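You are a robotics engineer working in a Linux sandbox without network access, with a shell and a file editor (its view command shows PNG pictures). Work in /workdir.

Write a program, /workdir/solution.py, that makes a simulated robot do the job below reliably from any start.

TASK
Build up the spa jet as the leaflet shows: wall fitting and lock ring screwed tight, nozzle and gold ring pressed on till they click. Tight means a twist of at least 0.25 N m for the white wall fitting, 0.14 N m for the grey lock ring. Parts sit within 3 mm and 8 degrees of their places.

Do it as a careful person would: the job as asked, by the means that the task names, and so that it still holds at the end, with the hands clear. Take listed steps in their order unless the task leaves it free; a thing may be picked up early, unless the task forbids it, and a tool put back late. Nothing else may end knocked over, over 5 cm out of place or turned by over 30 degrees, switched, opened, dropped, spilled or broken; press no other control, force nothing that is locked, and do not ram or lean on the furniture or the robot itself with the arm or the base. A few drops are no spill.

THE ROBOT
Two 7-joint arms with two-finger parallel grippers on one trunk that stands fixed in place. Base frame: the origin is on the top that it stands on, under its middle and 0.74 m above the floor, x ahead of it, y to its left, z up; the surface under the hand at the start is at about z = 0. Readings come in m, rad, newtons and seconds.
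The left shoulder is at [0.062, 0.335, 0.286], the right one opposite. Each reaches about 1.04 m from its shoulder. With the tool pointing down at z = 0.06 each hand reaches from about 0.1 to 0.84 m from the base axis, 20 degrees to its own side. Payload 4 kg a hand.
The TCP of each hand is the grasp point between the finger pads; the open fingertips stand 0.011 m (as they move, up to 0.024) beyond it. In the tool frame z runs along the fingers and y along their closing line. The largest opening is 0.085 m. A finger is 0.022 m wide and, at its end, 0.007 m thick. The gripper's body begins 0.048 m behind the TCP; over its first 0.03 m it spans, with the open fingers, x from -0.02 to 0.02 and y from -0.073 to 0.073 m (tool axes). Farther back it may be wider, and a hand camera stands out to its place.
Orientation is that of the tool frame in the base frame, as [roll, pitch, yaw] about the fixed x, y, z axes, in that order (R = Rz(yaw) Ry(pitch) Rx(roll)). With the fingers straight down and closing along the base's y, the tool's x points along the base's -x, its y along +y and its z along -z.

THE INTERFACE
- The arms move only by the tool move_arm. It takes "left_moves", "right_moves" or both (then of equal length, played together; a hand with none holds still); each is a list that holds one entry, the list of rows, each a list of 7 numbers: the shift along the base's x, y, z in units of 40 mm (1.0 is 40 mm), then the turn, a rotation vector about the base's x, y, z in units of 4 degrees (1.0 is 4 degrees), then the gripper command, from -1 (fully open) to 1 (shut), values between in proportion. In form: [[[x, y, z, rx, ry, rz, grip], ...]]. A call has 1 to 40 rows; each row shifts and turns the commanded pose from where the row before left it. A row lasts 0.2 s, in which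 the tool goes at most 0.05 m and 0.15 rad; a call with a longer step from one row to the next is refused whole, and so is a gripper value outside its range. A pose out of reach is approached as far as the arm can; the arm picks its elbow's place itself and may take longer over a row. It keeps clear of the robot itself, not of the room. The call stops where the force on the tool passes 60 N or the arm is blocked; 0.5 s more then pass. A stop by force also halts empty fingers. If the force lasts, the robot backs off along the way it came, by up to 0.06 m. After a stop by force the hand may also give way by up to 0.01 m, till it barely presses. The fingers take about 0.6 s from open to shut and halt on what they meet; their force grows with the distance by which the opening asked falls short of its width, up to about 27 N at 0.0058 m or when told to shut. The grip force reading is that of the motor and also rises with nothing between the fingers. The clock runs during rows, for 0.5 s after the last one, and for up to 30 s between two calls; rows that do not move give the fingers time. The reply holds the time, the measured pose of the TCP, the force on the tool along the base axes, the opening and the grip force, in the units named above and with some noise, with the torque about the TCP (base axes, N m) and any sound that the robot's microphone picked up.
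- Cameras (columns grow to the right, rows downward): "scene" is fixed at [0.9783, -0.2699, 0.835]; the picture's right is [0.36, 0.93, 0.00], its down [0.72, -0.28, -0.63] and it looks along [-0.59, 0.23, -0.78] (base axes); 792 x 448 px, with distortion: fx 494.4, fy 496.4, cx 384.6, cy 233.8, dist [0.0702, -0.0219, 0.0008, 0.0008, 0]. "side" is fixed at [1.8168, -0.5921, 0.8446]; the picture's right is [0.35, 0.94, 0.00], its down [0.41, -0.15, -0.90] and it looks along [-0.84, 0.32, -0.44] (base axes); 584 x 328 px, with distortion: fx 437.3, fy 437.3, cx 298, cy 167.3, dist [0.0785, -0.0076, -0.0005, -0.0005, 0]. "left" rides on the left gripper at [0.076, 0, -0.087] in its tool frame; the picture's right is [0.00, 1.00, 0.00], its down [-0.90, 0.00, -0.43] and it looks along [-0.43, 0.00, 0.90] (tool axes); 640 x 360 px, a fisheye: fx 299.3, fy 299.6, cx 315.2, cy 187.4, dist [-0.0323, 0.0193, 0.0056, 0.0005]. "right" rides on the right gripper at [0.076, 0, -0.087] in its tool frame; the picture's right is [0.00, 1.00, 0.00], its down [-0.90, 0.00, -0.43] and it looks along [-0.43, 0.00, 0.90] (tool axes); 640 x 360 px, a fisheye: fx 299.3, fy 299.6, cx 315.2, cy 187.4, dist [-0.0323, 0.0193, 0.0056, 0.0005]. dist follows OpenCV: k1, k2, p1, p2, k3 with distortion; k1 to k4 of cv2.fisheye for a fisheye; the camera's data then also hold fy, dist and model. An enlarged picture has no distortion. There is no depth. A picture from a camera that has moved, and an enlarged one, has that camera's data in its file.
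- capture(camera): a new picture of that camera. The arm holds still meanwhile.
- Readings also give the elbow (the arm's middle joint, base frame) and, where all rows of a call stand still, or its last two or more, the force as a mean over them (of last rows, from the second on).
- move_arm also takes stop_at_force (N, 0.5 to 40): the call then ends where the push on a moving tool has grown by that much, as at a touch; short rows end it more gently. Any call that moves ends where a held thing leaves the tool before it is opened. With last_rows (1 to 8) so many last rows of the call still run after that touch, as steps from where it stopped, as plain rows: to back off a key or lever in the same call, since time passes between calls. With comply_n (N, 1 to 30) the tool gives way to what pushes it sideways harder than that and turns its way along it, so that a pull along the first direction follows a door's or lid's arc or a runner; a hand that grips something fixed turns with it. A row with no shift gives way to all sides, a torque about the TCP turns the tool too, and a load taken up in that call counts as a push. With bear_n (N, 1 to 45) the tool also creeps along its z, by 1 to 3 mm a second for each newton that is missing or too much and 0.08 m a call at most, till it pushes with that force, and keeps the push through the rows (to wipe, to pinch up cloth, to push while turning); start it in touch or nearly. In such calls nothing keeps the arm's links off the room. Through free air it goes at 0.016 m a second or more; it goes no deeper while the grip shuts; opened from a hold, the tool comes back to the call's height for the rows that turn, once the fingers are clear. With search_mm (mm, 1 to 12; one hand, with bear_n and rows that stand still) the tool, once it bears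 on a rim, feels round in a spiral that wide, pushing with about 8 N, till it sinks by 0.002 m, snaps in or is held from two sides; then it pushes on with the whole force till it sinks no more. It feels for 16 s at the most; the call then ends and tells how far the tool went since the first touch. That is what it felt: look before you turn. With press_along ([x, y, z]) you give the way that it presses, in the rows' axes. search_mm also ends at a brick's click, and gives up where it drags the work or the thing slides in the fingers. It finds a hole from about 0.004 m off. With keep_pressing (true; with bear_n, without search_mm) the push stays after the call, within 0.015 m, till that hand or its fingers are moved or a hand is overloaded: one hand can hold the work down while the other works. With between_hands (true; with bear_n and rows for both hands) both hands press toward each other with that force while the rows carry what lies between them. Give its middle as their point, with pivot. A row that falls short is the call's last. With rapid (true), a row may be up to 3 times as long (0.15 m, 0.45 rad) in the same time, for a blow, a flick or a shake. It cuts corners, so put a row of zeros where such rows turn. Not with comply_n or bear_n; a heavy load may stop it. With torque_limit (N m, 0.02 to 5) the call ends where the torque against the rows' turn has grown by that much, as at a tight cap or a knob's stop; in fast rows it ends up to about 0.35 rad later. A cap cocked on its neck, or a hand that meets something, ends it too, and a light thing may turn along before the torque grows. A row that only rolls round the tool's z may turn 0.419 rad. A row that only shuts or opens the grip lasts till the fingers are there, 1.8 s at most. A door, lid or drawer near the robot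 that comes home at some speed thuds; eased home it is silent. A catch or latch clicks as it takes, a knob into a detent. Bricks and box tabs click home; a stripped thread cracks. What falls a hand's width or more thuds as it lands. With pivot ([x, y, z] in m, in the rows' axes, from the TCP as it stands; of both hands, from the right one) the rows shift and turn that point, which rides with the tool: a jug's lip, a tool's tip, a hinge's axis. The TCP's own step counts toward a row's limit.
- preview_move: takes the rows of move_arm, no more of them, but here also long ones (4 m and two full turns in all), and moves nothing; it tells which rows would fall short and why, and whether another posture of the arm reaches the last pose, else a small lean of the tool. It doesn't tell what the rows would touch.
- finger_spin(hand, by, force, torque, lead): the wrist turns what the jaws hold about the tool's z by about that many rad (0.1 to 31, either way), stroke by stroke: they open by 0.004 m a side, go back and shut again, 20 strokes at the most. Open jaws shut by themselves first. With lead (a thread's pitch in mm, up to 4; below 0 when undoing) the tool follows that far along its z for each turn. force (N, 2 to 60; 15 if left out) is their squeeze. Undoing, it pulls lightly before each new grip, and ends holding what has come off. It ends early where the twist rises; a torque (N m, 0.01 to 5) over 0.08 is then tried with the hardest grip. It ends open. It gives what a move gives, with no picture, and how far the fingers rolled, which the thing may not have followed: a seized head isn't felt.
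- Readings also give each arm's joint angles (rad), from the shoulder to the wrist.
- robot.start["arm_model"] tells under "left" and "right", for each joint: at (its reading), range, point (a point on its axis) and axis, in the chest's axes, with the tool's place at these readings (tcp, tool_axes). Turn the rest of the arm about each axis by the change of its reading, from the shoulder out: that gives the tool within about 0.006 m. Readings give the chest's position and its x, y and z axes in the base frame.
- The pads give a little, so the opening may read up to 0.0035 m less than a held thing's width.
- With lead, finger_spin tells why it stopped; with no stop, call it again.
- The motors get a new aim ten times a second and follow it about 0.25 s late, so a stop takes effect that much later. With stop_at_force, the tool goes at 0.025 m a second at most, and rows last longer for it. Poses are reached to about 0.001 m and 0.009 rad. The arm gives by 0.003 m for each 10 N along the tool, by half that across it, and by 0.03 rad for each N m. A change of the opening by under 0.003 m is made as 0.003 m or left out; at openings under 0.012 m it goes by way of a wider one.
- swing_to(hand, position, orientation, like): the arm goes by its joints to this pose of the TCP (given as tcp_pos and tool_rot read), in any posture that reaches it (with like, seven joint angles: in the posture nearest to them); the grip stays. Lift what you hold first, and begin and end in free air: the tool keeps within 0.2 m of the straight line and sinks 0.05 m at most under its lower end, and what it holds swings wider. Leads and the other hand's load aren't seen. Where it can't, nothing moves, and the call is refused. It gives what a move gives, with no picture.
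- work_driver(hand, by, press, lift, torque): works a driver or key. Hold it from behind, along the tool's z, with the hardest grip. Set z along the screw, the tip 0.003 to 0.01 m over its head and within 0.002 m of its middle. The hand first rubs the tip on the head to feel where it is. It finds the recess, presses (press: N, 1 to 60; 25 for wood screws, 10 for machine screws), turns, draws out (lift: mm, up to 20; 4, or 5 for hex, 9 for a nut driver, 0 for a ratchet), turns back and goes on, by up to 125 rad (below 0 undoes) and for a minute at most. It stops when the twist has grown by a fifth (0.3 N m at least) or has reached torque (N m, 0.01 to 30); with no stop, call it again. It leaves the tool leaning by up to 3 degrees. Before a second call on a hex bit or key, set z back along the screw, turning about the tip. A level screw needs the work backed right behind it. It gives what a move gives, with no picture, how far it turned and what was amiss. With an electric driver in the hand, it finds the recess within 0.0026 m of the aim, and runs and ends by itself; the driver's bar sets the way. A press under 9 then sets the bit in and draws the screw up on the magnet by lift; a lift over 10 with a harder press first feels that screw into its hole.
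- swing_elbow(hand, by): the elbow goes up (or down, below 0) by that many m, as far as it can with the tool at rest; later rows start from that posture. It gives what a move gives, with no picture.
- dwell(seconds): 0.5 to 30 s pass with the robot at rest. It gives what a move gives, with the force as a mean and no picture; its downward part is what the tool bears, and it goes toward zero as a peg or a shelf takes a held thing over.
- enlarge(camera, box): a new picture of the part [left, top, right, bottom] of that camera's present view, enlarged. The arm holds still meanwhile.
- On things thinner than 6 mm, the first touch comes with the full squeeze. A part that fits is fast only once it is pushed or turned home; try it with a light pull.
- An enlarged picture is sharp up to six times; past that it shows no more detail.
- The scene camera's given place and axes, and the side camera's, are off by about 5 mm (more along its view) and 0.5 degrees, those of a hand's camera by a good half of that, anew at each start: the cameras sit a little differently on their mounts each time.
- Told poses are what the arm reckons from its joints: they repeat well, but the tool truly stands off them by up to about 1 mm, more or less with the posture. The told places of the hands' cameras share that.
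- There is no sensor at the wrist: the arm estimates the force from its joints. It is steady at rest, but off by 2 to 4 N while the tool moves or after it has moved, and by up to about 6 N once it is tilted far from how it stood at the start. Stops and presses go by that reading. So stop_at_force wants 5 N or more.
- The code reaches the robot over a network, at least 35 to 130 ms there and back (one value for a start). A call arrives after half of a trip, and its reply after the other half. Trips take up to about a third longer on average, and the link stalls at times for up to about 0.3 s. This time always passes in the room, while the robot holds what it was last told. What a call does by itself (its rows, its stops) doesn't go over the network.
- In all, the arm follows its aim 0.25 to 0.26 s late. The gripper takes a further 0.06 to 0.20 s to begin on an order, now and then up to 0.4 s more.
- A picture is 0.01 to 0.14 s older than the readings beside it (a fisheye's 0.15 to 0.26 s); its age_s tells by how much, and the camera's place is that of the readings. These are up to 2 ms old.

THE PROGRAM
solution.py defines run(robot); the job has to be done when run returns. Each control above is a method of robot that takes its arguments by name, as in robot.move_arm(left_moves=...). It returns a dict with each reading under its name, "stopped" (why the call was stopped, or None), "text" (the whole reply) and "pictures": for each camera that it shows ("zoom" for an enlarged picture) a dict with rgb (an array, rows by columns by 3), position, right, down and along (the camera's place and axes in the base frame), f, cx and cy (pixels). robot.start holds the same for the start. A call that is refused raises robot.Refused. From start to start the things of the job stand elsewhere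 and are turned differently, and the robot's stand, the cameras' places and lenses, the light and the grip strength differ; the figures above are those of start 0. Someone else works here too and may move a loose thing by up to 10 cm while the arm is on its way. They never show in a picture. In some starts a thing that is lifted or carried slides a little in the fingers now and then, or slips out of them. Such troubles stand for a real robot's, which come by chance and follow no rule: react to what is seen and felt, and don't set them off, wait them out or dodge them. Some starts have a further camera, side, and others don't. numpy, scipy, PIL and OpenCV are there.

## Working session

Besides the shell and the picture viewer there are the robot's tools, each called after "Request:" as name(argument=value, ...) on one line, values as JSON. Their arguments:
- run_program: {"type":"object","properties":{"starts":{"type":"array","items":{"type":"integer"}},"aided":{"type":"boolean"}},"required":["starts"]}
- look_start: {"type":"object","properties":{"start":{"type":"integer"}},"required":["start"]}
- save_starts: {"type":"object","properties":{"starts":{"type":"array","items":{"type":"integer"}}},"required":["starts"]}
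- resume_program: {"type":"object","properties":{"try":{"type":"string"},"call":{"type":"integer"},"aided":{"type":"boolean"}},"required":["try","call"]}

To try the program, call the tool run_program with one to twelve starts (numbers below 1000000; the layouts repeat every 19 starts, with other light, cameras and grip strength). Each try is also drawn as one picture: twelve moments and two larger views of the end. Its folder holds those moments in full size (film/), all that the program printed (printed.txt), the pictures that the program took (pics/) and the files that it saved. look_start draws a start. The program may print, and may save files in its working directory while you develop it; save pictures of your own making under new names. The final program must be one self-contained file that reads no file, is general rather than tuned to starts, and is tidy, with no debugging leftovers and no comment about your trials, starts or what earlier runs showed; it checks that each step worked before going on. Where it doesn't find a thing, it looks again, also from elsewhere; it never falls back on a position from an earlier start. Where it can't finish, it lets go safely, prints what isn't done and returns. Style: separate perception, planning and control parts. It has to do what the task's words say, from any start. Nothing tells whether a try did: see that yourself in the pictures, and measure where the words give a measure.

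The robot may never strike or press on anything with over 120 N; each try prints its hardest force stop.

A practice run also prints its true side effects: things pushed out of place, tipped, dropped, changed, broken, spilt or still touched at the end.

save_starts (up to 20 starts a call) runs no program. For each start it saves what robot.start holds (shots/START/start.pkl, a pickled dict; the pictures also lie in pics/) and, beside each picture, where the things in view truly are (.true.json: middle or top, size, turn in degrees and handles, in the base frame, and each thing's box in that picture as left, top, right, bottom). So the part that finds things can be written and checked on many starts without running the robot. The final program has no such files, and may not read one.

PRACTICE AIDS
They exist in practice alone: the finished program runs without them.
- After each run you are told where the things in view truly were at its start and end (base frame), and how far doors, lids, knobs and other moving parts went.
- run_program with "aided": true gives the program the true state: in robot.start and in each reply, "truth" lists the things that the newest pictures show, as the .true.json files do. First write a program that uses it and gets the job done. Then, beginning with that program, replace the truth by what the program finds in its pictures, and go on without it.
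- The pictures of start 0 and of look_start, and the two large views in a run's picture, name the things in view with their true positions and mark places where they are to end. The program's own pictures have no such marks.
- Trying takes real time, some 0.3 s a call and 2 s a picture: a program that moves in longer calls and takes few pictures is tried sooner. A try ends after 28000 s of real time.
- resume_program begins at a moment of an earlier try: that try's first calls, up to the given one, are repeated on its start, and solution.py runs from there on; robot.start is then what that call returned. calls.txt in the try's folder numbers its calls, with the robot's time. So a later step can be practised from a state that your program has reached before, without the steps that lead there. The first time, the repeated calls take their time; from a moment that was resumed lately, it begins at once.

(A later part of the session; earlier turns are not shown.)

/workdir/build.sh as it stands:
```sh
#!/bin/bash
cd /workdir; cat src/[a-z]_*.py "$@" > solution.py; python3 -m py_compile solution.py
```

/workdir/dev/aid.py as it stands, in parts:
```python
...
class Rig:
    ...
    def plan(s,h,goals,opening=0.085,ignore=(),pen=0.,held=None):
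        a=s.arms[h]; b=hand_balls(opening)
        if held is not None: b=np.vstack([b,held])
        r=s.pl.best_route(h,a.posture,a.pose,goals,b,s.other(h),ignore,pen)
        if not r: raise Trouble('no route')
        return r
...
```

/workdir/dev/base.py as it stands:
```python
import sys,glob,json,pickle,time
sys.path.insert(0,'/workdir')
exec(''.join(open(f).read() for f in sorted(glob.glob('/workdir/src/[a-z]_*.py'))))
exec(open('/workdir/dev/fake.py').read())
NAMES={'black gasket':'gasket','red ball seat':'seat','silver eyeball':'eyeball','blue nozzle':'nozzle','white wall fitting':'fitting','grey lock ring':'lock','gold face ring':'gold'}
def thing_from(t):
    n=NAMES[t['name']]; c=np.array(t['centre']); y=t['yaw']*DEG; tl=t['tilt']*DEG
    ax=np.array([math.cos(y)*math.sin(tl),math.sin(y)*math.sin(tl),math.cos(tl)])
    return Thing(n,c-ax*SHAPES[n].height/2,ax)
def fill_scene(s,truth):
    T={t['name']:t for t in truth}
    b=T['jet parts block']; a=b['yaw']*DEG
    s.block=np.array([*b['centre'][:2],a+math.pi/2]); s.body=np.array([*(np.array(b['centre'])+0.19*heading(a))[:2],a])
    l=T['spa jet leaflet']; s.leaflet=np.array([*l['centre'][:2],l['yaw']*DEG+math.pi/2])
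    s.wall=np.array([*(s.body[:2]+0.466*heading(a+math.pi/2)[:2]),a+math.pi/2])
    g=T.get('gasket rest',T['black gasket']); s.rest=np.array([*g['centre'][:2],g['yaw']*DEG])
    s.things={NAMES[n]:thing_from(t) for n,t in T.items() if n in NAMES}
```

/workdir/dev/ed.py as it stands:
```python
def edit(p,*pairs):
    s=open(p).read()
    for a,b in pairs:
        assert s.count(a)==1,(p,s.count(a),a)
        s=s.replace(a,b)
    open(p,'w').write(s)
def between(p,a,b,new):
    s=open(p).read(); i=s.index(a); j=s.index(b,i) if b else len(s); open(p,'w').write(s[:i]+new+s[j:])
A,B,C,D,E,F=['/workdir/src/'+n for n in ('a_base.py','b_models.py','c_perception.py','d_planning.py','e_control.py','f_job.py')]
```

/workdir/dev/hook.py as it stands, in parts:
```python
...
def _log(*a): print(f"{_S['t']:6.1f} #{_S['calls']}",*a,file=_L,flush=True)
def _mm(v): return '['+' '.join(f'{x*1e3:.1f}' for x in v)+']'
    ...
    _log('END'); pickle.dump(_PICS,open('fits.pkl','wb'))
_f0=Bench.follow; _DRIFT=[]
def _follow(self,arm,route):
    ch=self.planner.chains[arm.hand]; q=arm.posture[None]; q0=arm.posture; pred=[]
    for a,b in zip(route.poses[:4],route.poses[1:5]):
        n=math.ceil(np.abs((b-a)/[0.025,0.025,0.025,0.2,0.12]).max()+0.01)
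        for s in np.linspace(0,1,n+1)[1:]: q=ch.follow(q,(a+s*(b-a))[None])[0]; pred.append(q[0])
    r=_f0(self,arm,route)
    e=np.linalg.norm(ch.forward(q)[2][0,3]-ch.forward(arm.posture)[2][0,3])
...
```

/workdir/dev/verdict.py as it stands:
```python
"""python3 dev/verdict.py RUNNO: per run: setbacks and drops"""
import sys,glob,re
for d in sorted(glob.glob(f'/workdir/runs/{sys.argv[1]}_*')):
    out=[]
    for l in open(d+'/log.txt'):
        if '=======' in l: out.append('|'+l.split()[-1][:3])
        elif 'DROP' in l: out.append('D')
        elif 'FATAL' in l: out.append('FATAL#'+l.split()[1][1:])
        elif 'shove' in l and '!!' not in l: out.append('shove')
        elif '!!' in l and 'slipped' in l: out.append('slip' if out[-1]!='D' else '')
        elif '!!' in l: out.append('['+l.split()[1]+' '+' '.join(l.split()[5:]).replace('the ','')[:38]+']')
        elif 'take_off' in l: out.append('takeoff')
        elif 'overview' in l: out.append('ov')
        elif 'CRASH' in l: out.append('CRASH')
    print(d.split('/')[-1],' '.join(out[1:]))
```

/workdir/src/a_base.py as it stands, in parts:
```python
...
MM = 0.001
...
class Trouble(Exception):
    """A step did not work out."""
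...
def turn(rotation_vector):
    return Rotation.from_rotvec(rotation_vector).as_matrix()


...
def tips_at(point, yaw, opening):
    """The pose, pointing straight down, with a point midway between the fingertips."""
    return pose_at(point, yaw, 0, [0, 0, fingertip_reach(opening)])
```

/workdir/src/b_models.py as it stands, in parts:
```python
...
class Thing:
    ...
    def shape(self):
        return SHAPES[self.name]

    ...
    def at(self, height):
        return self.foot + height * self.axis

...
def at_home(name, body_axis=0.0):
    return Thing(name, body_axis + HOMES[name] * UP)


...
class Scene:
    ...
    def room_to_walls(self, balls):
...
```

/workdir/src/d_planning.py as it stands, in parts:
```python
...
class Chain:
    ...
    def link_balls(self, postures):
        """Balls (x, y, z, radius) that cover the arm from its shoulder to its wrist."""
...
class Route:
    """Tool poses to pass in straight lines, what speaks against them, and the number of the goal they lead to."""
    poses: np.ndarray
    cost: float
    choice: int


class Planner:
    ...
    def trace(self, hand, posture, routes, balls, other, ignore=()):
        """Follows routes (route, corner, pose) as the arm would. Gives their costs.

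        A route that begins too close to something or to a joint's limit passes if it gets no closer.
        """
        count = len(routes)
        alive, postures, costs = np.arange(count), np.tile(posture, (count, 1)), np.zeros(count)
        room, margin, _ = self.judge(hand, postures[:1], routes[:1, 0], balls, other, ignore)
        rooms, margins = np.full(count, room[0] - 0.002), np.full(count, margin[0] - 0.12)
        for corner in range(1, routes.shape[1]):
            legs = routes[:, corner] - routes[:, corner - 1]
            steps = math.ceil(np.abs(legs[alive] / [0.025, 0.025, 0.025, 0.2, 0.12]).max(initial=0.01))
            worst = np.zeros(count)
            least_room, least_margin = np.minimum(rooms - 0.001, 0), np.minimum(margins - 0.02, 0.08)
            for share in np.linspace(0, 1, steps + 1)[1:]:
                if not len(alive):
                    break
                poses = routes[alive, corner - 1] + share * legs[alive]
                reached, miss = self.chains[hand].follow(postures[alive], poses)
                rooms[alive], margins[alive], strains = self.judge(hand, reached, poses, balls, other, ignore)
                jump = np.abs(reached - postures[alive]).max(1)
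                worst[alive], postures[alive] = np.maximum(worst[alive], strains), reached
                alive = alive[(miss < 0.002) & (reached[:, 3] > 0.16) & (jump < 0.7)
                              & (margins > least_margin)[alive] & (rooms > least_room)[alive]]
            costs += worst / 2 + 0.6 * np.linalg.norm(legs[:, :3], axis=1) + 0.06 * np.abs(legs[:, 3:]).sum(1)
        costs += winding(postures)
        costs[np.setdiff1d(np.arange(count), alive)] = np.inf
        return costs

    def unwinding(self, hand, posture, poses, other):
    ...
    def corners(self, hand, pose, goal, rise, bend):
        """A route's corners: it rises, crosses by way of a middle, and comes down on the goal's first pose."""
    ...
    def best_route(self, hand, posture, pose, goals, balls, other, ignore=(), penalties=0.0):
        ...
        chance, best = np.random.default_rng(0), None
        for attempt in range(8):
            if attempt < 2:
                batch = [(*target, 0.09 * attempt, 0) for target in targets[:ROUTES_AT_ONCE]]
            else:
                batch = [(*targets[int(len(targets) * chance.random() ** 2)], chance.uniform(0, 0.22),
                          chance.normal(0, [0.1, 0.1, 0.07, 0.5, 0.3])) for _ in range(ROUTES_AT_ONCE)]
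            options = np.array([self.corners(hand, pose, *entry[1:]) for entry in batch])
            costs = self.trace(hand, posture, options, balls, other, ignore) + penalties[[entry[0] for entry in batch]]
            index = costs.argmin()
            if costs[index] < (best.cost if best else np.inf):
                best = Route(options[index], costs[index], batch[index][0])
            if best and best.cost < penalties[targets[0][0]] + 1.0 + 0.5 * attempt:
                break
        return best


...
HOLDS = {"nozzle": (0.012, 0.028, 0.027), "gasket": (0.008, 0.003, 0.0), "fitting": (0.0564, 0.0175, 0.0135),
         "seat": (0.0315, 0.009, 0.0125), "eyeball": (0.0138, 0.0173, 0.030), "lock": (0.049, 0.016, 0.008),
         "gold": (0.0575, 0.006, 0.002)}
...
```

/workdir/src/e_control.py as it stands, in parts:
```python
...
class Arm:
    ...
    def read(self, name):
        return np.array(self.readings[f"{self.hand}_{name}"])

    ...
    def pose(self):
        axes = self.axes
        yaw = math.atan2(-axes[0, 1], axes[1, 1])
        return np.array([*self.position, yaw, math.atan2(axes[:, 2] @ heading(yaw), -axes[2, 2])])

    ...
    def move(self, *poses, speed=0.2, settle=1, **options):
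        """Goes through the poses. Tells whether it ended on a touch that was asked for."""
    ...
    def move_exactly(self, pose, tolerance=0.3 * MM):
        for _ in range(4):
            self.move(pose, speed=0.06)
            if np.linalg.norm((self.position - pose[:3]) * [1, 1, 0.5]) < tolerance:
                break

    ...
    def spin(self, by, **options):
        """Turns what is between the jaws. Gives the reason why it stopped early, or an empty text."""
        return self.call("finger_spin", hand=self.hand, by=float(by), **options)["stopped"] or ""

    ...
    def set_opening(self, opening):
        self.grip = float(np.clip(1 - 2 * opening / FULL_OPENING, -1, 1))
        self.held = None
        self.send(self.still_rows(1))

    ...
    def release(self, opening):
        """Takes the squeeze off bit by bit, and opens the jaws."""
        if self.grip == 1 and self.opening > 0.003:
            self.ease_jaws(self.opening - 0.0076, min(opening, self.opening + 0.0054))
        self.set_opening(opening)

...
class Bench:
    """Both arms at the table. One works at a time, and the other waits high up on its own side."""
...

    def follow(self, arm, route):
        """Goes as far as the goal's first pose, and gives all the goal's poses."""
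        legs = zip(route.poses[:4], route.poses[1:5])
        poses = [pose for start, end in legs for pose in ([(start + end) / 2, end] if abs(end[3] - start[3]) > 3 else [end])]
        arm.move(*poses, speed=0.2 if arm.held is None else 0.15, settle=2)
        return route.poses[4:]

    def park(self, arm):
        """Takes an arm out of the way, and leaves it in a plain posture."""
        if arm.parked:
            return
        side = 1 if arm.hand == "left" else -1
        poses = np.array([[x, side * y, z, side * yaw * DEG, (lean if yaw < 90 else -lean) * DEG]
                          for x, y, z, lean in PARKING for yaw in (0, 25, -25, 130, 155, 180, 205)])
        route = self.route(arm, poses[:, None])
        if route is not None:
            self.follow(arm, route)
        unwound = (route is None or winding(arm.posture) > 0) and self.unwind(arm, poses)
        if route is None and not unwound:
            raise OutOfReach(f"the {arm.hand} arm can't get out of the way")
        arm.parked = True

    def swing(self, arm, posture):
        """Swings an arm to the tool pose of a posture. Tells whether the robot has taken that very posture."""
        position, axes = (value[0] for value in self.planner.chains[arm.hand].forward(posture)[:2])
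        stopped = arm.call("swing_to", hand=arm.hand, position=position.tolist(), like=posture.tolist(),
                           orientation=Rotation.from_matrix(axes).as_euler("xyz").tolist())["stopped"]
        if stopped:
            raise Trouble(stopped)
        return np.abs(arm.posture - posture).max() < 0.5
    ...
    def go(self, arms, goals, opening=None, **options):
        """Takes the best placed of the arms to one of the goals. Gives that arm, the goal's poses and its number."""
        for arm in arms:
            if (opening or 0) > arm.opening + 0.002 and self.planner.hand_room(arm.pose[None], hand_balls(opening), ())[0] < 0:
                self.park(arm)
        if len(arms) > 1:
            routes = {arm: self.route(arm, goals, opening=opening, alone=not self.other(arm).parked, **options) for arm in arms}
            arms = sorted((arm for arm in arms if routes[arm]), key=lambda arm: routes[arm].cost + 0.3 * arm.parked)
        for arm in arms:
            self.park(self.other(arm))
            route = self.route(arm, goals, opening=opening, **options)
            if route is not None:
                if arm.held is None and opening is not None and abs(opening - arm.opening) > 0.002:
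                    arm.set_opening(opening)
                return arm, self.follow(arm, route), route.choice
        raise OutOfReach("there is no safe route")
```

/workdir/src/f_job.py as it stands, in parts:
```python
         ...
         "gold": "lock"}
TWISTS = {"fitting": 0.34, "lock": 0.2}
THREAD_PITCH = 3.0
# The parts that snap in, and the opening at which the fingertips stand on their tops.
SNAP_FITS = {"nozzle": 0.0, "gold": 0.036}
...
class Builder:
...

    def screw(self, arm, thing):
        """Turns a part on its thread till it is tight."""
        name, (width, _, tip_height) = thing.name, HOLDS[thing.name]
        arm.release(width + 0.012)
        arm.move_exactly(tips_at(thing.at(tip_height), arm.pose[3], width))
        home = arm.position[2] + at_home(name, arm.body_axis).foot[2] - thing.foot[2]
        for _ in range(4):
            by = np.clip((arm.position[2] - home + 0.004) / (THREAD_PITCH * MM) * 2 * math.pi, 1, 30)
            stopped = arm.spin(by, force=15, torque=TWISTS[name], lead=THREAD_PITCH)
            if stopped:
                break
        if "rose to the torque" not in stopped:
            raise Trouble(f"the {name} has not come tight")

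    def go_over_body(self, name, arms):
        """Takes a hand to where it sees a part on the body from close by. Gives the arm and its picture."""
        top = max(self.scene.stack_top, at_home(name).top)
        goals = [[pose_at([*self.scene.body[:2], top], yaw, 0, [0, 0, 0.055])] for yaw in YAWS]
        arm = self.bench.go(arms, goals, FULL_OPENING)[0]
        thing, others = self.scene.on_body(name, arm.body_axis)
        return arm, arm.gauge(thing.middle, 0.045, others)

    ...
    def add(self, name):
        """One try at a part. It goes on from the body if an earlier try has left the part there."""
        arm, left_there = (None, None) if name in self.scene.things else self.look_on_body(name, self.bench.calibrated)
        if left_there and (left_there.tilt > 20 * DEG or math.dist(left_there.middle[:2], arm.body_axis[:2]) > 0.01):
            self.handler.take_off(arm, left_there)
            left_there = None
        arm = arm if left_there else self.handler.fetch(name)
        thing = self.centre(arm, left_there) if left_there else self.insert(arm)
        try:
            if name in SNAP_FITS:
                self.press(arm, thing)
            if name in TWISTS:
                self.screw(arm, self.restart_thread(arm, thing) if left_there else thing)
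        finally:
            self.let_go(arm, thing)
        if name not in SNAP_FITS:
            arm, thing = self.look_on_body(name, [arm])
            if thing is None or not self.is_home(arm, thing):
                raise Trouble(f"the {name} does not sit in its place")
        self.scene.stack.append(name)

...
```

```bash
cd /workdir; cat > /tmp/p.py <<'EOF'
exec(open('/workdir/dev/ed.py').read())
between(F,'    def screw(self','    def go_over_body','''    def screw(self, arm, thing):
        """Turns a part on its thread till it is tight. The hand lags behind it, so it is set lower after each turn."""
        name, width, (twist, tip_height) = thing.name, HOLDS[thing.name][0], THREADS[thing.name]
        home = at_home(name, arm.body_axis)
        to_go = min(thing.foot[2] - home.foot[2], THREAD_LENGTH)
        arm.release(width + 0.012)
        for turns in range(6):
            rise = max(to_go - (turns + 0.5) * THREAD_PITCH * MM, 0.5 * MM)
            arm.move_exactly(tips_at(home.at(tip_height + rise), arm.pose[3], width), 0.5 * MM)
            stopped = arm.spin(6.8, force=15, torque=twist, lead=THREAD_PITCH)
            if stopped:
                break
        if "rose to the torque" not in stopped:
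            raise Trouble(f"the {name} has not come tight")

''')
edit(F,('''TWISTS = {"fitting": 0.34, "lock": 0.2}
THREAD_PITCH = 3.0
''','''# The parts that are screwed on: the twist that they get, and how far over their feet the fingertips then are.
THREADS = {"fitting": (0.34, 0.0153), "lock": (0.2, 0.008)}
THREAD_PITCH, THREAD_LENGTH = 3.0, 0.009  # the pitch in mm
'''),('if name in TWISTS:','if name in THREADS:'))

edit(D,('''    """Tool poses to pass in straight lines, what speaks against them, and the number of the goal they lead to."""
    poses: np.ndarray
''','''    """Tool poses to pass in straight lines, the postures there, what speaks against them, and their goal's number."""
    poses: np.ndarray
    postures: np.ndarray
'''),
('''as the arm would. Gives their costs.
''','''as the arm would. Gives their costs and the postures at their corners.
'''),
('''        for corner in range(1, routes.shape[1]):
            legs =''','''        at_corners = np.tile(posture, (*routes.shape[:2], 1))
        for corner in range(1, routes.shape[1]):
            legs ='''),
('''            costs += worst / 2 +''','''            at_corners[:, corner] = postures
            costs += worst / 2 +'''),
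('''= np.inf
        return costs
''','''= np.inf
        return costs, at_corners
'''),
('''            costs = self.trace(hand, posture, options, balls, other, ignore) + penalties[[entry[0] for entry in batch]]
''','''            costs, postures = self.trace(hand, posture, options, balls, other, ignore)
            costs += penalties[[entry[0] for entry in batch]]
'''),
('Route(options[index], costs[index]','Route(options[index], postures[index], costs[index]'))

between(E,'    def follow(self, arm, route)','    def park(self','''    def follow(self, arm, route):
        """Goes along a route as far as the goal's first pose. Tells whether the arm's links have kept to the plan.

        The robot picks its elbow's place itself, so this is checked after each wide swing.
        """
        chain, poses = self.planner.chains[arm.hand], []
        for corner in range(1, 5):
            start, end = route.poses[corner - 1:corner + 1]
            poses += [(start + end) / 2, end] if abs(end[3] - start[3]) > 3 else [end]
            if corner == 4 or np.abs(route.postures[corner] - arm.posture)[:6].max() > 0.5:
                arm.move(*poses, speed=0.2 if arm.held is None else 0.15, settle=2 if corner == 4 else 0)
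                if np.abs(chain.link_balls(arm.posture) - chain.link_balls(route.postures[corner])).max() > 0.015:
                    return False
                poses = []
        return True

    def travel(self, arm, goals, opening=None, **options):
        """Takes an arm to one of the goals, planning anew where it strays. Gives its last route, or None if there is none."""
        for _ in range(6):
            route = self.route(arm, goals, opening=opening, **options)
            if route is None:
                break
            if arm.held is None and opening is not None and abs(opening - arm.opening) > 0.002:
                arm.set_opening(opening)
            if self.follow(arm, route):
                return route
        return None

''')
edit(E,('''        route = self.route(arm, poses[:, None])
        if route is not None:
            self.follow(arm, route)
''','''        route = self.travel(arm, poses[:, None])
'''),
('''            route = self.route(arm, goals, opening=opening, **options)
            if route is not None:
                if arm.held is None and opening is not None and abs(opening - arm.opening) > 0.002:
                    arm.set_opening(opening)
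                return arm, self.follow(arm, route), route.choice
''','''            route = self.travel(arm, goals, opening, **options)
            if route is not None:
                return arm, route.poses[4:], route.choice
'''))
s=open('/workdir/dev/hook.py').read(); s=s[:s.index('_f0=Bench.follow')]+'''_f0=Bench.follow
def _follow(self,arm,route):
    ch=self.planner.chains[arm.hand]; r=_f0(self,arm,route); rr=self.scene.room_to_walls(ch.link_balls(arm.posture)).min()
    if not r or rr<0.005: _log('   drift',arm.hand,r,f'room {rr*1e3:.0f}',np.round(arm.posture,2),_mm(arm.position))
    return r
Bench.follow=_follow
'''
open('/workdir/dev/hook.py','w').write(s)
EOF
python3 /tmp/p.py; grep -n "trace(" src/*.py dev/*.py; grep -n "Route(" src/*.py; ./build.sh dev/hook.py; timeout 500 python3 dev/sim.py plain 0 3 2>&1 | tail
```

```text
src/d_planning.py:172:    def trace(self, hand, posture, routes, balls, other, ignore=()):
src/d_planning.py:264:            costs, postures = self.trace(hand, posture, options, balls, other, ignore)
src/d_planning.py:268:                best = Route(options[index], postures[index], costs[index], batch[index][0])
0 16s gold:r15 ->0.55,-0.18 r-0
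1 24s gasket:r-15 ->0.47,-0.30 r-0 gold:l30 ->0.47,-0.30 r-0
2 14s
plain bad 0 of 21
```

Request:
run_program(starts=[416,435,454,425,426,428,429,430,432,433,434,436], aided=true)

```text
start 416: the program ran to its end; ended at 696 s after 336 calls; force stops 0; side effects: none; picture: runs/052_start416/film.png
truly, at the start (base frame, m): black gasket middle [0.121, -0.051, 0.011], turned -10.0 degrees; red ball seat middle [0.704, 0.08, 0.009], turned 99.0 degrees; silver eyeball middle [0.46, 0.108, 0.021], turned -116.0 degrees; blue nozzle middle [0.127, 0.045, 0.009], turned -11.0 degrees; white wall fitting middle [0.41, -0.142, 0.018], turned -82.0 degrees; grey lock ring middle [0.761, -0.141, 0.015], turned -68.0 degrees; gold face ring middle [0.528, -0.221, 0.009], turned -155.0 degrees; spa jet leaflet middle [0.541, 0.265, 0.133], turned 1.0 degrees; jet parts block middle [0.26, -0.016, 0.008], turned 0.0 degrees; gasket rest middle [0.121, -0.051, 0.004], turned -10.0 degrees
truly, at the end (base frame, m): black gasket middle [0.45, -0.016, 0.087], turned -15.0 degrees; red ball seat middle [0.45, -0.016, 0.104], turned 101.0 degrees; silver eyeball middle [0.45, -0.017, 0.122], turned -116.0 degrees; blue nozzle middle [0.45, -0.016, 0.073], turned -6.0 degrees; white wall fitting middle [0.45, -0.016, 0.091], turned -91.0 degrees; grey lock ring middle [0.45, -0.016, 0.112], turned -66.0 degrees; gold face ring middle [0.45, -0.016, 0.124], turned -156.0 degrees
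The spa jet is built up.

start 435: the program ran to its end; ended at 713 s after 357 calls; force stops 0; side effects: none; picture: runs/052_start435/film.png
truly, at the start (base frame, m): black gasket middle [0.121, -0.051, 0.011], turned -10.0 degrees; red ball seat middle [0.704, 0.08, 0.009], turned 99.0 degrees; silver eyeball middle [0.46, 0.108, 0.021], turned -116.0 degrees; blue nozzle middle [0.127, 0.045, 0.009], turned -11.0 degrees; white wall fitting middle [0.41, -0.142, 0.018], turned -82.0 degrees; grey lock ring middle [0.761, -0.141, 0.015], turned -68.0 degrees; gold face ring middle [0.528, -0.221, 0.009], turned -155.0 degrees; spa jet leaflet middle [0.541, 0.265, 0.133], turned 1.0 degrees; jet parts block middle [0.26, -0.016, 0.008], turned 0.0 degrees
truly, at the end (base frame, m): black gasket middle [0.45, -0.016, 0.086], turned -11.0 degrees; red ball seat middle [0.45, -0.016, 0.104], turned 99.0 degrees; silver eyeball middle [0.45, -0.015, 0.122], turned -116.0 degrees; blue nozzle middle [0.45, -0.016, 0.072], turned -34.0 degrees; white wall fitting middle [0.45, -0.016, 0.091], turned -93.0 degrees; grey lock ring middle [0.45, -0.016, 0.112], turned 141.0 degrees; gold face ring middle [0.45, -0.016, 0.124], turned -156.0 degrees
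The spa jet is built up.

start 454: the program ran to its end; ended at 777 s after 389 calls; force stops 0; side effects: none; picture: runs/052_start454/film.png
truly, at the start (base frame, m): black gasket middle [0.121, -0.051, 0.011], turned -10.0 degrees; red ball seat middle [0.704, 0.08, 0.009], turned 99.0 degrees; silver eyeball middle [0.46, 0.108, 0.021], turned -116.0 degrees; blue nozzle middle [0.127, 0.045, 0.009], turned -11.0 degrees; white wall fitting middle [0.41, -0.142, 0.018], turned -82.0 degrees; grey lock ring middle [0.761, -0.141, 0.015], turned -68.0 degrees; gold face ring middle [0.528, -0.221, 0.009], turned -155.0 degrees; spa jet leaflet middle [0.541, 0.265, 0.133], turned 1.0 degrees; jet parts block middle [0.26, -0.016, 0.008], turned 0.0 degrees
truly, at the end (base frame, m): black gasket middle [0.45, -0.016, 0.087], turned -20.0 degrees; red ball seat middle [0.45, -0.015, 0.104], turned 100.0 degrees; silver eyeball middle [0.449, -0.015, 0.122], turned -113.0 degrees; white wall fitting middle [0.45, -0.016, 0.092], turned -84.0 degrees; grey lock ring middle [0.45, -0.016, 0.112], turned -159.0 degrees; gold face ring middle [0.45, -0.016, 0.124], turned -156.0 degrees
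Setback: the gasket slipped out of the fingers
The spa jet is built up.

start 425: the program ran to its end; ended at 754 s after 384 calls; force stops 0; side effects: none; picture: runs/052_start425/film.png
truly, at the start (base frame, m): black gasket middle [0.188, 0.25, 0.011], turned -96.0 degrees; red ball seat middle [0.417, -0.184, 0.009], turned -149.0 degrees; silver eyeball middle [0.232, 0.022, 0.021], turned -128.0 degrees; blue nozzle middle [0.409, 0.209, 0.009], turned -102.0 degrees; white wall fitting middle [0.589, 0.252, 0.018], turned 167.0 degrees; grey lock ring middle [0.452, 0.02, 0.015], turned 127.0 degrees; gold face ring middle [0.187, -0.216, 0.009], turned 126.0 degrees; spa jet leaflet middle [0.628, -0.106, 0.133], turned -92.0 degrees; jet parts block middle [0.334, 0.14, 0.008], turned -90.0 degrees; gasket rest middle [0.188, 0.25, 0.004], turned -96.0 degrees
truly, at the end (base frame, m): black gasket middle [0.334, -0.05, 0.087], turned -111.0 degrees; red ball seat middle [0.334, -0.05, 0.104], turned 173.0 degrees; silver eyeball middle [0.334, -0.05, 0.122], turned -166.0 degrees; blue nozzle middle [0.334, -0.05, 0.072], turned -173.0 degrees; white wall fitting middle [0.334, -0.05, 0.091], turned 164.0 degrees; grey lock ring middle [0.334, -0.05, 0.112], turned 89.0 degrees; gold face ring middle [0.334, -0.05, 0.124], turned 125.0 degrees
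Setback: the nozzle has been moved
Setback: the nozzle has been moved
The spa jet is built up.

start 426: the program ran to its end; ended at 554 s after 284 calls; force stops 0; side effects: none; picture: runs/052_start426/film.png
truly, at the start (base frame, m): black gasket middle [0.219, 0.198, 0.011], turned -117.0 degrees; red ball seat middle [0.418, -0.084, 0.009], turned -172.0 degrees; silver eyeball middle [0.386, 0.051, 0.021], turned 7.0 degrees; blue nozzle middle [0.377, -0.216, 0.009], turned -151.0 degrees; white wall fitting middle [0.438, 0.227, 0.018], turned -151.0 degrees; grey lock ring middle [0.347, -0.322, 0.015], turned 88.0 degrees; gold face ring middle [0.211, -0.257, 0.009], turned 93.0 degrees; spa jet leaflet middle [0.582, -0.115, 0.133], turned -82.0 degrees; jet parts block middle [0.284, 0.09, 0.008], turned -90.0 degrees; gasket rest middle [0.219, 0.198, 0.004], turned -117.0 degrees
truly, at the end (base frame, m): black gasket middle [0.285, -0.1, 0.087], turned -118.0 degrees; red ball seat middle [0.388, -0.059, 0.009], turned -101.0 degrees; silver eyeball middle [0.386, 0.051, 0.021], turned 7.0 degrees; blue nozzle middle [0.284, -0.1, 0.073], turned -171.0 degrees; white wall fitting middle [0.284, -0.1, 0.091], turned -156.0 degrees; grey lock ring middle [0.347, -0.322, 0.015], turned 88.0 degrees; gold face ring middle [0.211, -0.257, 0.009], turned 93.0 degrees
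Setback: the seat slipped out of the fingers
Setback: the fingers can't get at the seat
Setback: the fingers can't get at the seat
Setback: there is no safe route
Setback: the fingers can't get at the seat
Setback: the fingers can't get at the seat
Setback: there is no safe route
Setback: the fingers can't get at the seat
Setback: the fingers can't get at the seat
Setback: there is no safe route
Setback: the fingers can't get at the seat
Setback: the fingers can't get at the seat
Giving up: the fingers can't get at the seat
Not done: seat, eyeball, lock, gold

start 428: the program ran to its end; ended at 883 s after 431 calls; force stops 0; side effects: none; picture: runs/052_start428/film.png
truly, at the start (base frame, m): black gasket middle [0.268, 0.174, 0.011], turned -82.0 degrees; red ball seat middle [0.31, -0.324, 0.009], turned 36.0 degrees; silver eyeball middle [0.228, 0.172, 0.021], turned 76.0 degrees; blue nozzle middle [0.188, 0.118, 0.009], turned 29.0 degrees; white wall fitting middle [0.37, 0.147, 0.018], turned -58.0 degrees; grey lock ring middle [0.453, -0.218, 0.015], turned 8.0 degrees; gold face ring middle [0.211, -0.108, 0.009], turned -108.0 degrees; spa jet leaflet middle [0.633, -0.098, 0.133], turned -97.0 degrees; jet parts block middle [0.334, 0.04, 0.008], turned -90.0 degrees; gasket rest middle [0.268, 0.174, 0.004], turned -82.0 degrees
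truly, at the end (base frame, m): black gasket middle [0.334, -0.15, 0.087], turned -42.0 degrees; red ball seat middle [0.333, -0.15, 0.104], turned 34.0 degrees; silver eyeball middle [0.333, -0.15, 0.122], turned 74.0 degrees; blue nozzle middle [0.334, -0.15, 0.072], turned 62.0 degrees; white wall fitting middle [0.334, -0.15, 0.091], turned -65.0 degrees; grey lock ring middle [0.334, -0.15, 0.112], turned 12.0 degrees; gold face ring middle [0.334, -0.15, 0.124], turned -109.0 degrees
The spa jet is built up.

start 429: the program ran to its end; ended at 718 s after 378 calls; force stops 0; side effects: none; picture: runs/052_start429/film.png
truly, at the start (base frame, m): black gasket middle [0.263, -0.063, 0.011], turned -3.0 degrees; red ball seat middle [0.519, 0.076, 0.009], turned 106.0 degrees; silver eyeball middle [0.395, -0.126, 0.021], turned 38.0 degrees; blue nozzle middle [0.672, -0.113, 0.009], turned -66.0 degrees; white wall fitting middle [0.48, -0.176, 0.018], turned -89.0 degrees; grey lock ring middle [0.621, -0.195, 0.015], turned 8.0 degrees; gold face ring middle [0.662, 0.073, 0.009], turned 60.0 degrees; spa jet leaflet middle [0.5, 0.251, 0.133], turned 5.0 degrees; jet parts block middle [0.41, -0.016, 0.008], turned 0.0 degrees; gasket rest middle [0.263, -0.063, 0.004], turned -3.0 degrees
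truly, at the end (base frame, m): black gasket middle [0.6, -0.016, 0.087], turned 4.0 degrees; red ball seat middle [0.6, -0.017, 0.104], turned 105.0 degrees; silver eyeball middle [0.6, -0.017, 0.122], turned 38.0 degrees; blue nozzle middle [0.601, -0.016, 0.072], turned -50.0 degrees; white wall fitting middle [0.6, -0.016, 0.091], turned -112.0 degrees; grey lock ring middle [0.6, -0.016, 0.112], turned 10.0 degrees; gold face ring middle [0.6, -0.016, 0.124], turned 60.0 degrees
Setback: the gasket does not sit in its place
The spa jet is built up.

start 430: the program ran to its end; ended at 669 s after 351 calls; force stops 0; side effects: none; picture: runs/052_start430/film.png
truly, at the start (base frame, m): black gasket middle [0.167, -0.046, 0.011], turned -28.0 degrees; red ball seat middle [0.798, -0.011, 0.009], turned -94.0 degrees; silver eyeball middle [0.362, -0.124, 0.021], turned -141.0 degrees; blue nozzle middle [0.198, -0.23, 0.009], turned -58.0 degrees; white wall fitting middle [0.217, 0.095, 0.018], turned -106.0 degrees; grey lock ring middle [0.72, -0.084, 0.015], turned -158.0 degrees; gold face ring middle [0.618, 0.075, 0.009], turned -73.0 degrees; spa jet leaflet middle [0.532, 0.286, 0.133], turned 12.0 degrees; jet parts block middle [0.31, -0.016, 0.008], turned 0.0 degrees
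truly, at the end (base frame, m): black gasket middle [0.5, -0.016, 0.087], turned -49.0 degrees; red ball seat middle [0.5, -0.016, 0.104], turned -49.0 degrees; silver eyeball middle [0.5, -0.016, 0.122], turned -141.0 degrees; blue nozzle middle [0.5, -0.016, 0.072], turned 119.0 degrees; white wall fitting middle [0.5, -0.016, 0.091], turned -117.0 degrees; grey lock ring middle [0.5, -0.016, 0.112], turned -152.0 degrees; gold face ring middle [0.5, -0.016, 0.124], turned -73.0 degrees
The spa jet is built up.

start 432: the program ran to its end; ended at 709 s after 365 calls; force stops 0; side effects: none; picture: runs/052_start432/film.png
truly, at the start (base frame, m): black gasket middle [0.296, -0.171, 0.011], turned -26.0 degrees; red ball seat middle [0.752, 0.113, 0.009], turned 98.0 degrees; silver eyeball middle [0.577, 0.107, 0.021], turned 133.0 degrees; blue nozzle middle [0.308, -0.01, 0.009], turned 1.0 degrees; white wall fitting middle [0.549, -0.128, 0.018], turned 119.0 degrees; grey lock ring middle [0.868, -0.123, 0.015], turned -153.0 degrees; gold face ring middle [0.691, -0.165, 0.009], turned 30.0 degrees; jet parts block middle [0.41, -0.016, 0.008], turned 0.0 degrees; gasket rest middle [0.296, -0.171, 0.004], turned -26.0 degrees; spa jet leaflet middle [0.586, 0.261, 0.133], turned -4.0 degrees
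truly, at the end (base frame, m): black gasket middle [0.601, -0.016, 0.087], turned -31.0 degrees; red ball seat middle [0.6, -0.016, 0.104], turned 106.0 degrees; silver eyeball middle [0.6, -0.016, 0.122], turned 132.0 degrees; blue nozzle middle [0.6, -0.016, 0.072], turned -90.0 degrees; white wall fitting middle [0.6, -0.016, 0.091], turned 113.0 degrees; grey lock ring middle [0.6, -0.016, 0.112], turned -101.0 degrees; gold face ring middle [0.6, -0.016, 0.124], turned 30.0 degrees
Setback: the seat has been moved
The spa jet is built up.

start 433: the program ran to its end; ended at 714 s after 372 calls; force stops 0; side effects: none; picture: runs/052_start433/film.png
truly, at the start (base frame, m): black gasket middle [0.304, 0.252, 0.011], turned -84.0 degrees; red ball seat middle [0.378, -0.437, 0.009], turned 32.0 degrees; silver eyeball middle [0.228, 0.25, 0.021], turned -113.0 degrees; blue nozzle middle [0.433, -0.071, 0.009], turned 63.0 degrees; white wall fitting middle [0.184, 0.182, 0.018], turned 171.0 degrees; grey lock ring middle [0.22, -0.214, 0.015], turned 159.0 degrees; gold face ring middle [0.419, -0.28, 0.009], turned 53.0 degrees; gasket rest middle [0.304, 0.252, 0.004], turned -84.0 degrees; spa jet leaflet middle [0.622, 0.015, 0.133], turned -74.0 degrees; jet parts block middle [0.334, 0.14, 0.008], turned -90.0 degrees
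truly, at the end (base frame, m): black gasket middle [0.334, -0.05, 0.087], turned -89.0 degrees; red ball seat middle [0.334, -0.05, 0.104], turned 32.0 degrees; silver eyeball middle [0.334, -0.049, 0.122], turned -112.0 degrees; blue nozzle middle [0.334, -0.05, 0.072], turned -113.0 degrees; white wall fitting middle [0.334, -0.05, 0.091], turned 160.0 degrees; grey lock ring middle [0.334, -0.05, 0.112], turned 164.0 degrees; gold face ring middle [0.334, -0.05, 0.124], turned 53.0 degrees
Setback: the nozzle has been moved
The spa jet is built up.

start 434: the program ran to its end; ended at 757 s after 460 calls; force stops 0; side effects: none; picture: runs/052_start434/film.png
truly, at the start (base frame, m): black gasket middle [0.28, -0.003, 0.011], turned -5.0 degrees; red ball seat middle [0.978, 0.06, 0.009], turned 103.0 degrees; silver eyeball middle [0.299, -0.178, 0.021], turned 68.0 degrees; blue nozzle middle [0.623, 0.071, 0.009], turned -107.0 degrees; white wall fitting middle [0.568, -0.191, 0.018], turned 1.0 degrees; grey lock ring middle [0.51, 0.077, 0.015], turned 45.0 degrees; gold face ring middle [0.906, 0.044, 0.009], turned 164.0 degrees; spa jet leaflet middle [0.611, 0.239, 0.133], turned 2.0 degrees; jet parts block middle [0.41, -0.016, 0.008], turned 0.0 degrees; gasket rest middle [0.28, -0.003, 0.004], turned -5.0 degrees
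truly, at the end (base frame, m): black gasket middle [0.6, -0.015, 0.087], turned -2.0 degrees; red ball seat middle [0.6, -0.016, 0.113], turned 94.0 degrees; silver eyeball middle [0.299, -0.178, 0.021], turned 68.0 degrees; blue nozzle middle [0.6, -0.016, 0.072], turned 68.0 degrees; white wall fitting middle [0.6, -0.016, 0.091], turned -5.0 degrees; grey lock ring middle [0.51, 0.077, 0.015], turned 45.0 degrees; gold face ring middle [0.906, 0.044, 0.009], turned 164.0 degrees
Setback: the seat slipped out of the fingers
Setback: the jaws did not close on the seat as expected
Setback: the jaws did not close on the seat as expected
Setback: the jaws did not close on the seat as expected
Setback: the jaws did not close on the seat as expected
Setback: the jaws did not close on the seat as expected
Setback: the jaws did not close on the seat as expected
Setback: the jaws did not close on the seat as expected
Setback: the jaws did not close on the seat as expected
Setback: the jaws did not close on the seat as expected
Setback: the jaws did not close on the seat as expected
Setback: the jaws did not close on the seat as expected
Giving up: the jaws did not close on the seat as expected
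Not done: seat, eyeball, lock, gold

start 436: the program ran to its end; ended at 824 s after 409 calls; force stops 0; side effects: none; picture: runs/052_start436/film.png
truly, at the start (base frame, m): black gasket middle [0.204, 0.366, 0.011], turned -108.0 degrees; red ball seat middle [0.042, -0.148, 0.009], turned -141.0 degrees; silver eyeball middle [0.316, 0.318, 0.021], turned 78.0 degrees; blue nozzle middle [0.314, -0.051, 0.009], turned -31.0 degrees; white wall fitting middle [0.059, 0.121, 0.018], turned 58.0 degrees; grey lock ring middle [0.287, -0.118, 0.015], turned 102.0 degrees; gold face ring middle [0.204, -0.363, 0.009], turned 169.0 degrees; spa jet leaflet middle [0.514, -0.044, 0.133], turned -100.0 degrees; gasket rest middle [0.204, 0.366, 0.004], turned -108.0 degrees; jet parts block middle [0.234, 0.24, 0.008], turned -90.0 degrees
truly, at the end (base frame, m): black gasket middle [0.234, 0.05, 0.087], turned -112.0 degrees; red ball seat middle [0.234, 0.05, 0.104], turned 126.0 degrees; silver eyeball middle [0.234, 0.05, 0.122], turned -14.0 degrees; blue nozzle middle [0.234, 0.05, 0.072], turned 128.0 degrees; white wall fitting middle [0.234, 0.05, 0.092], turned 55.0 degrees; grey lock ring middle [0.234, 0.05, 0.112], turned 15.0 degrees; gold face ring middle [0.234, 0.05, 0.124], turned 169.0 degrees
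Setback: the nozzle slipped out of the fingers
The spa jet is built up.
```

```bash
cd /workdir; python3 dev/verdict.py 052 | cut -c1-260; grep -h drift runs/052*/log.txt | cut -c1-150; awk '/=== seat/{f=1} f{print}' runs/052_start426/log.txt | head -24 | cut -c1-200; echo; awk '/=== seat/{f=1} f{print}' runs/052_start434/log.txt | head -40 | cut -c1-200
```

```text
052_start416 |noz |gas |fit |sea |eye |loc |gol
052_start425 |noz [#56 nozzle has been moved] |noz [#78 nozzle has been moved] |noz |gas |fit |sea |eye |loc |gol
052_start426 |noz |gas |fit |sea slip |sea [#201 fingers can't get at seat] |sea [#209 fingers can't get at seat] |sea [#217 there is no safe route] |sea [#225 fingers can't get at seat] |sea [#233 fingers can't get at seat] |sea [#241 there is no safe route] 
052_start428 |noz |gas |fit |sea |eye ov |loc |gol
052_start429 |noz |gas [#149 gasket does not sit in its place] |gas |fit |sea |eye |loc |gol
052_start430 |noz |gas |fit |sea |eye |loc |gol
052_start432 |noz |gas |fit |sea [#182 seat has been moved] |sea |eye |loc |gol
052_start433 |noz [#58 nozzle has been moved] |noz |gas |fit |sea |eye |loc |gol
052_start434 |noz |gas |fit |sea slip |sea takeoff [#270 jaws did not close on seat as expected] |sea takeoff [#288 jaws did not close on seat as expected] |sea takeoff [#305 jaws did not close on seat as expected] |sea takeoff [#322 jaws did not close on seat
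052_start435 |noz |gas |fit |sea |eye |loc |gol
052_start436 |noz slip |noz |gas |fit |sea |eye |loc |gol
052_start454 |noz |gas slip |gas |fit |sea |eye |loc |gol
  55.8 #32    drift right False room 509 [ 1.2   0.53  1.98  1.68 -1.19  1.74 -1.54] [499.1 -188.0 440.3]
 109.7 #58    drift left False room 27 [ 0.12  1.27 -1.43  1.76  0.48  1.4   1.67] [157.0 39.1 149.9]
 127.2 #71    drift right False room 315 [ 0.76  0.85 -0.42  2.12 -0.24 -0.61 -2.63] [329.0 195.6 60.2]
 164.1 #91    drift right False room 333 [ 0.66  0.78 -0.56  2.11 -0.43 -0.52 -2.43] [328.4 196.6 100.6]
 370.8 #193    drift right False room 392 [ 1.87  0.31  2.24  2.04 -0.25  1.3  -2.16] [310.7 -325.8 290.9]
 373.8 #194    drift right False room 311 [ 2.89 -0.31  2.16  1.29  0.88  2.05 -2.02] [430.8 -342.6 485.5]
 379.4 #195    drift right False room 488 [ 2.15  0.13  3.06  1.04 -0.9   1.82  0.91] [420.2 -360.8 700.4]
  22.1 #12    drift left False room 367 [ 1.7   0.12  1.28  1.66 -0.26  1.76  2.73] [241.4 139.7 372.4]
  54.2 #28    drift left False room 308 [ 1.7   1.25  1.72  1.73 -1.23  1.66 -1.67] [334.5 -50.4 124.1]
  97.3 #52    drift left False room 64 [ 0.43  0.79 -0.61  1.77 -0.14  1.28  2.41] [156.8 37.3 149.8]
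 100.5 #54    drift left False room 76 [ 0.92  0.6   0.08  1.85 -0.44  1.31 -0.38] [152.8 38.8 151.7]
 107.5 #56    drift left False room 58 [ 0.29  0.9  -0.88  1.76  0.04  1.28  2.19] [155.8 38.2 151.6]
 379.2 #179 add =========== seat
 383.6 #181   hover right [415.4 -83.0] 0.075 yaw-180 lean-0
 383.6 #183    measure g31/37 seat foot[417.9 -84.4 -0.5] tilt0.0 err[-0.1 -0.4 -0.5] ttilt0 q0.99
 387.8 #186    measure g32/38 seat foot[417.8 -84.2 -0.8] tilt0.0 err[-0.2 -0.2 -0.8] ttilt0 q0.99
 390.6 #189    measure g33/39 seat foot[417.7 -84.2 -0.6] tilt0.0 err[-0.3 -0.2 -0.6] ttilt0 q0.98
 393.4 #192    measure g34/40 seat foot[417.9 -84.3 -0.7] tilt0.2 err[-1.1 -0.2 -0.7] ttilt0 q0.98
 395.0 #193   pick right yaw165 lean0 w31.6 held[-0.0 0.3 36.1] lean_up0.2
 396.9 #194      move_arm {} p [373.4 -90.7 163.3] F [-2.2, 0.8, 0.5] w 0.0 stopped in row 7 (right hand): the held thing left the tool; the commanded pose is now the measured one {'heard': 'thud'}
 397.9 #195   !! check_hold Trouble the seat slipped out of the fingers
 397.9 #195 add =========== seat
 401.9 #197   hover right [373.2 -91.0] 0.075 yaw150 lean-0
 404.2 #199   hover right [388.5 -60.1] 0.075 yaw150 lean0
 404.2 #201    measure g35/41 seat foot[387.7 -59.8 -0.6] tilt0.0 err[-0.3 -0.8 -0.6] ttilt0 q0.99
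 404.2 #201   !! pick OutOfReach the fingers can't get at the seat
 411.6 #204 add =========== seat
 418.4 #207   hover right [387.7 -59.8] 0.075 yaw150 lean0
 418.4 #209    measure g36/42 seat foot[387.8 -59.8 -0.5] tilt0.0 err[-0.2 -0.8 -0.5] ttilt0 q0.99
 418.4 #209   !! pick OutOfReach the fingers can't get at the seat
 425.5 #212 add =========== seat
 432.2 #215   hover right [387.8 -59.8] 0.075 yaw150 lean0
 432.2 #217    measure g37/43 seat foot[387.7 -59.7 -0.6] tilt0.0 err[-0.3 -0.7 -0.6] ttilt0 q0.99
 432.2 #217   !! shove OutOfReach there is no safe route
 441.0 #220 add =========== seat
 447.7 #223   hover right [387.7 -59.7] 0.075 yaw150 lean0

 386.5 #202 add =========== seat
 392.8 #204   hover right [981.0 60.8] 0.075 yaw-150 lean-52
 392.8 #206    measure g36/40 seat foot[977.5 60.1 0.3] tilt0.0 err[-0.5 0.1 0.3] ttilt0 q0.96
 411.8 #214    measure g37/41 seat foot[978.5 59.4 0.0] tilt0.0 err[0.5 -0.6 0.0] ttilt0 q0.99
 418.3 #220    measure g38/42 seat foot[978.4 59.3 -0.1] tilt0.0 err[0.4 -0.7 -0.1] ttilt0 q0.99
 420.6 #223    measure g39/43 seat foot[978.5 58.6 -0.0] tilt0.4 err[0.5 -0.4 -0.0] ttilt0 q0.99
 422.3 #224   pick left yaw180 lean-52 w31.2 held[-12.2 0.5 25.8] lean_up-52.2
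 428.7 #227    choose1 g40/44 seat foot[544.0 -280.3 29.9] tilt0.4 err[-0.0 -0.2 -0.1] ttilt0 q0.98 moved [0.0 0.3 0.0]
 432.7 #229   feel_down touch=True foot[545.1 -280.3 -0.0]
 440.2 #235   set_down [523.4 -279.3 55.9] yaw180 lean-52
 453.9 #240   hover right [545.1 -280.2] 0.075 yaw-120 lean-0
 453.9 #242    measure g41/45 seat foot[544.4 -279.6 -0.4] tilt0.0 err[-0.6 -0.6 -0.4] ttilt0 q0.98
 457.5 #245    measure g42/46 seat foot[544.4 -279.6 -0.7] tilt0.0 err[-0.6 -0.6 -0.7] ttilt0 q0.99
 460.1 #248    measure g43/47 seat foot[544.6 -279.6 -0.5] tilt0.0 err[-0.4 -0.6 -0.5] ttilt0 q0.99
 462.7 #251    measure g44/48 seat foot[544.5 -279.7 -0.6] tilt0.1 err[-0.5 -0.7 -0.6] ttilt0 q0.99
 464.4 #252   pick right yaw240 lean0 w31.2 held[0.3 -0.1 36.6] lean_up-0.1
 468.6 #254      move_arm {} p [599.1 -16.7 163.5] F [-0.4, -0.6, -0.7] w 0.0 stopped in row 2 (right hand): the held thing left the tool; the commanded pose is now the measured one {}
 469.5 #255   !! check_hold Trouble the seat slipped out of the fingers
 469.5 #255 add =========== seat
 472.8 #258    choose7 g45/49 seat foot[599.5 -16.2 95.0] tilt0.4 err[-0.5 -0.1 -9.0] ttilt41 q0.37 moved [0.2 0.3 -0.3]
 472.8 #258    measure g45/50 seat foot[613.2 -0.0 111.4] tilt20.3 err[10.7 14.1 6.8] ttilt41 q0.55
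 472.8 #258    measure g45/51 seat foot[604.0 -13.0 105.6] tilt41.1 err[-0.7 -0.6 -0.7] ttilt41 q0.95
 472.8 #259   look_on_body right seat foot[604.0 -13.0 105.6] tilt41.1 err[-0.7 -0.6 -0.7] ttilt41
 472.8 #259 take_off seat foot[604.0 -13.0 105.6] tilt41.1 err[-0.7 -0.6 -0.7] ttilt41
 482.4 #262    measure g46/52 seat foot[604.1 -13.0 105.4] tilt41.1 err[-0.6 -0.6 -0.8] ttilt41 q0.99
 488.3 #268    measure g47/53 seat foot[604.1 -13.3 105.9] tilt41.1 err[-0.6 -0.9 -0.3] ttilt41 q0.94
 490.3 #270   !! grip Trouble the jaws did not close on the seat as expected
 496.0 #275 add =========== seat
 499.1 #278    choose7 g48/54 seat foot[599.1 -16.2 96.4] tilt2.7 err[-0.5 -0.2 -7.6] ttilt41 q0.38 moved [-0.2 0.3 1.2]
 499.1 #278    measure g48/55 seat foot[606.3 -7.7 113.6] tilt6.6 err[7.3 8.3 9.5] ttilt41 q0.55
 499.1 #278    measure g48/56 seat foot[604.0 -13.1 105.4] tilt41.1 err[-0.7 -0.7 -0.8] ttilt41 q0.92
 499.1 #279   look_on_body right seat foot[604.0 -13.1 105.4] tilt41.1 err[-0.7 -0.7 -0.8] ttilt41
 499.1 #279 take_off seat foot[604.0 -13.1 105.4] tilt41.1 err[-0.7 -0.7 -0.8] ttilt41
 507.4 #282    measure g49/57 seat foot[603.9 -12.9 105.6] tilt41.1 err[-0.8 -0.6 -0.6] ttilt41 q0.99
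 511.4 #286    measure g50/58 seat foot[604.1 -13.2 105.7] tilt41.1 err[-0.6 -0.9 -0.5] ttilt41 q0.94
 513.8 #288   !! grip Trouble the jaws did not close on the seat as expected
 519.7 #293 add =========== seat
 522.8 #296    choose7 g51/59 seat foot[598.9 -16.1 96.1] tilt3.1 err[-0.6 -0.2 -7.9] ttilt41 q0.36 moved [-0.4 0.3 0.9]
 522.8 #296    measure g51/60 seat foot[608.1 -11.4 111.9] tilt7.5 err[8.2 5.8 7.8] ttilt41 q0.50
 522.8 #296    measure g51/61 seat foot[604.0 -13.1 105.5] tilt41.1 err[-0.7 -0.7 -0.8] ttilt41 q0.92
```

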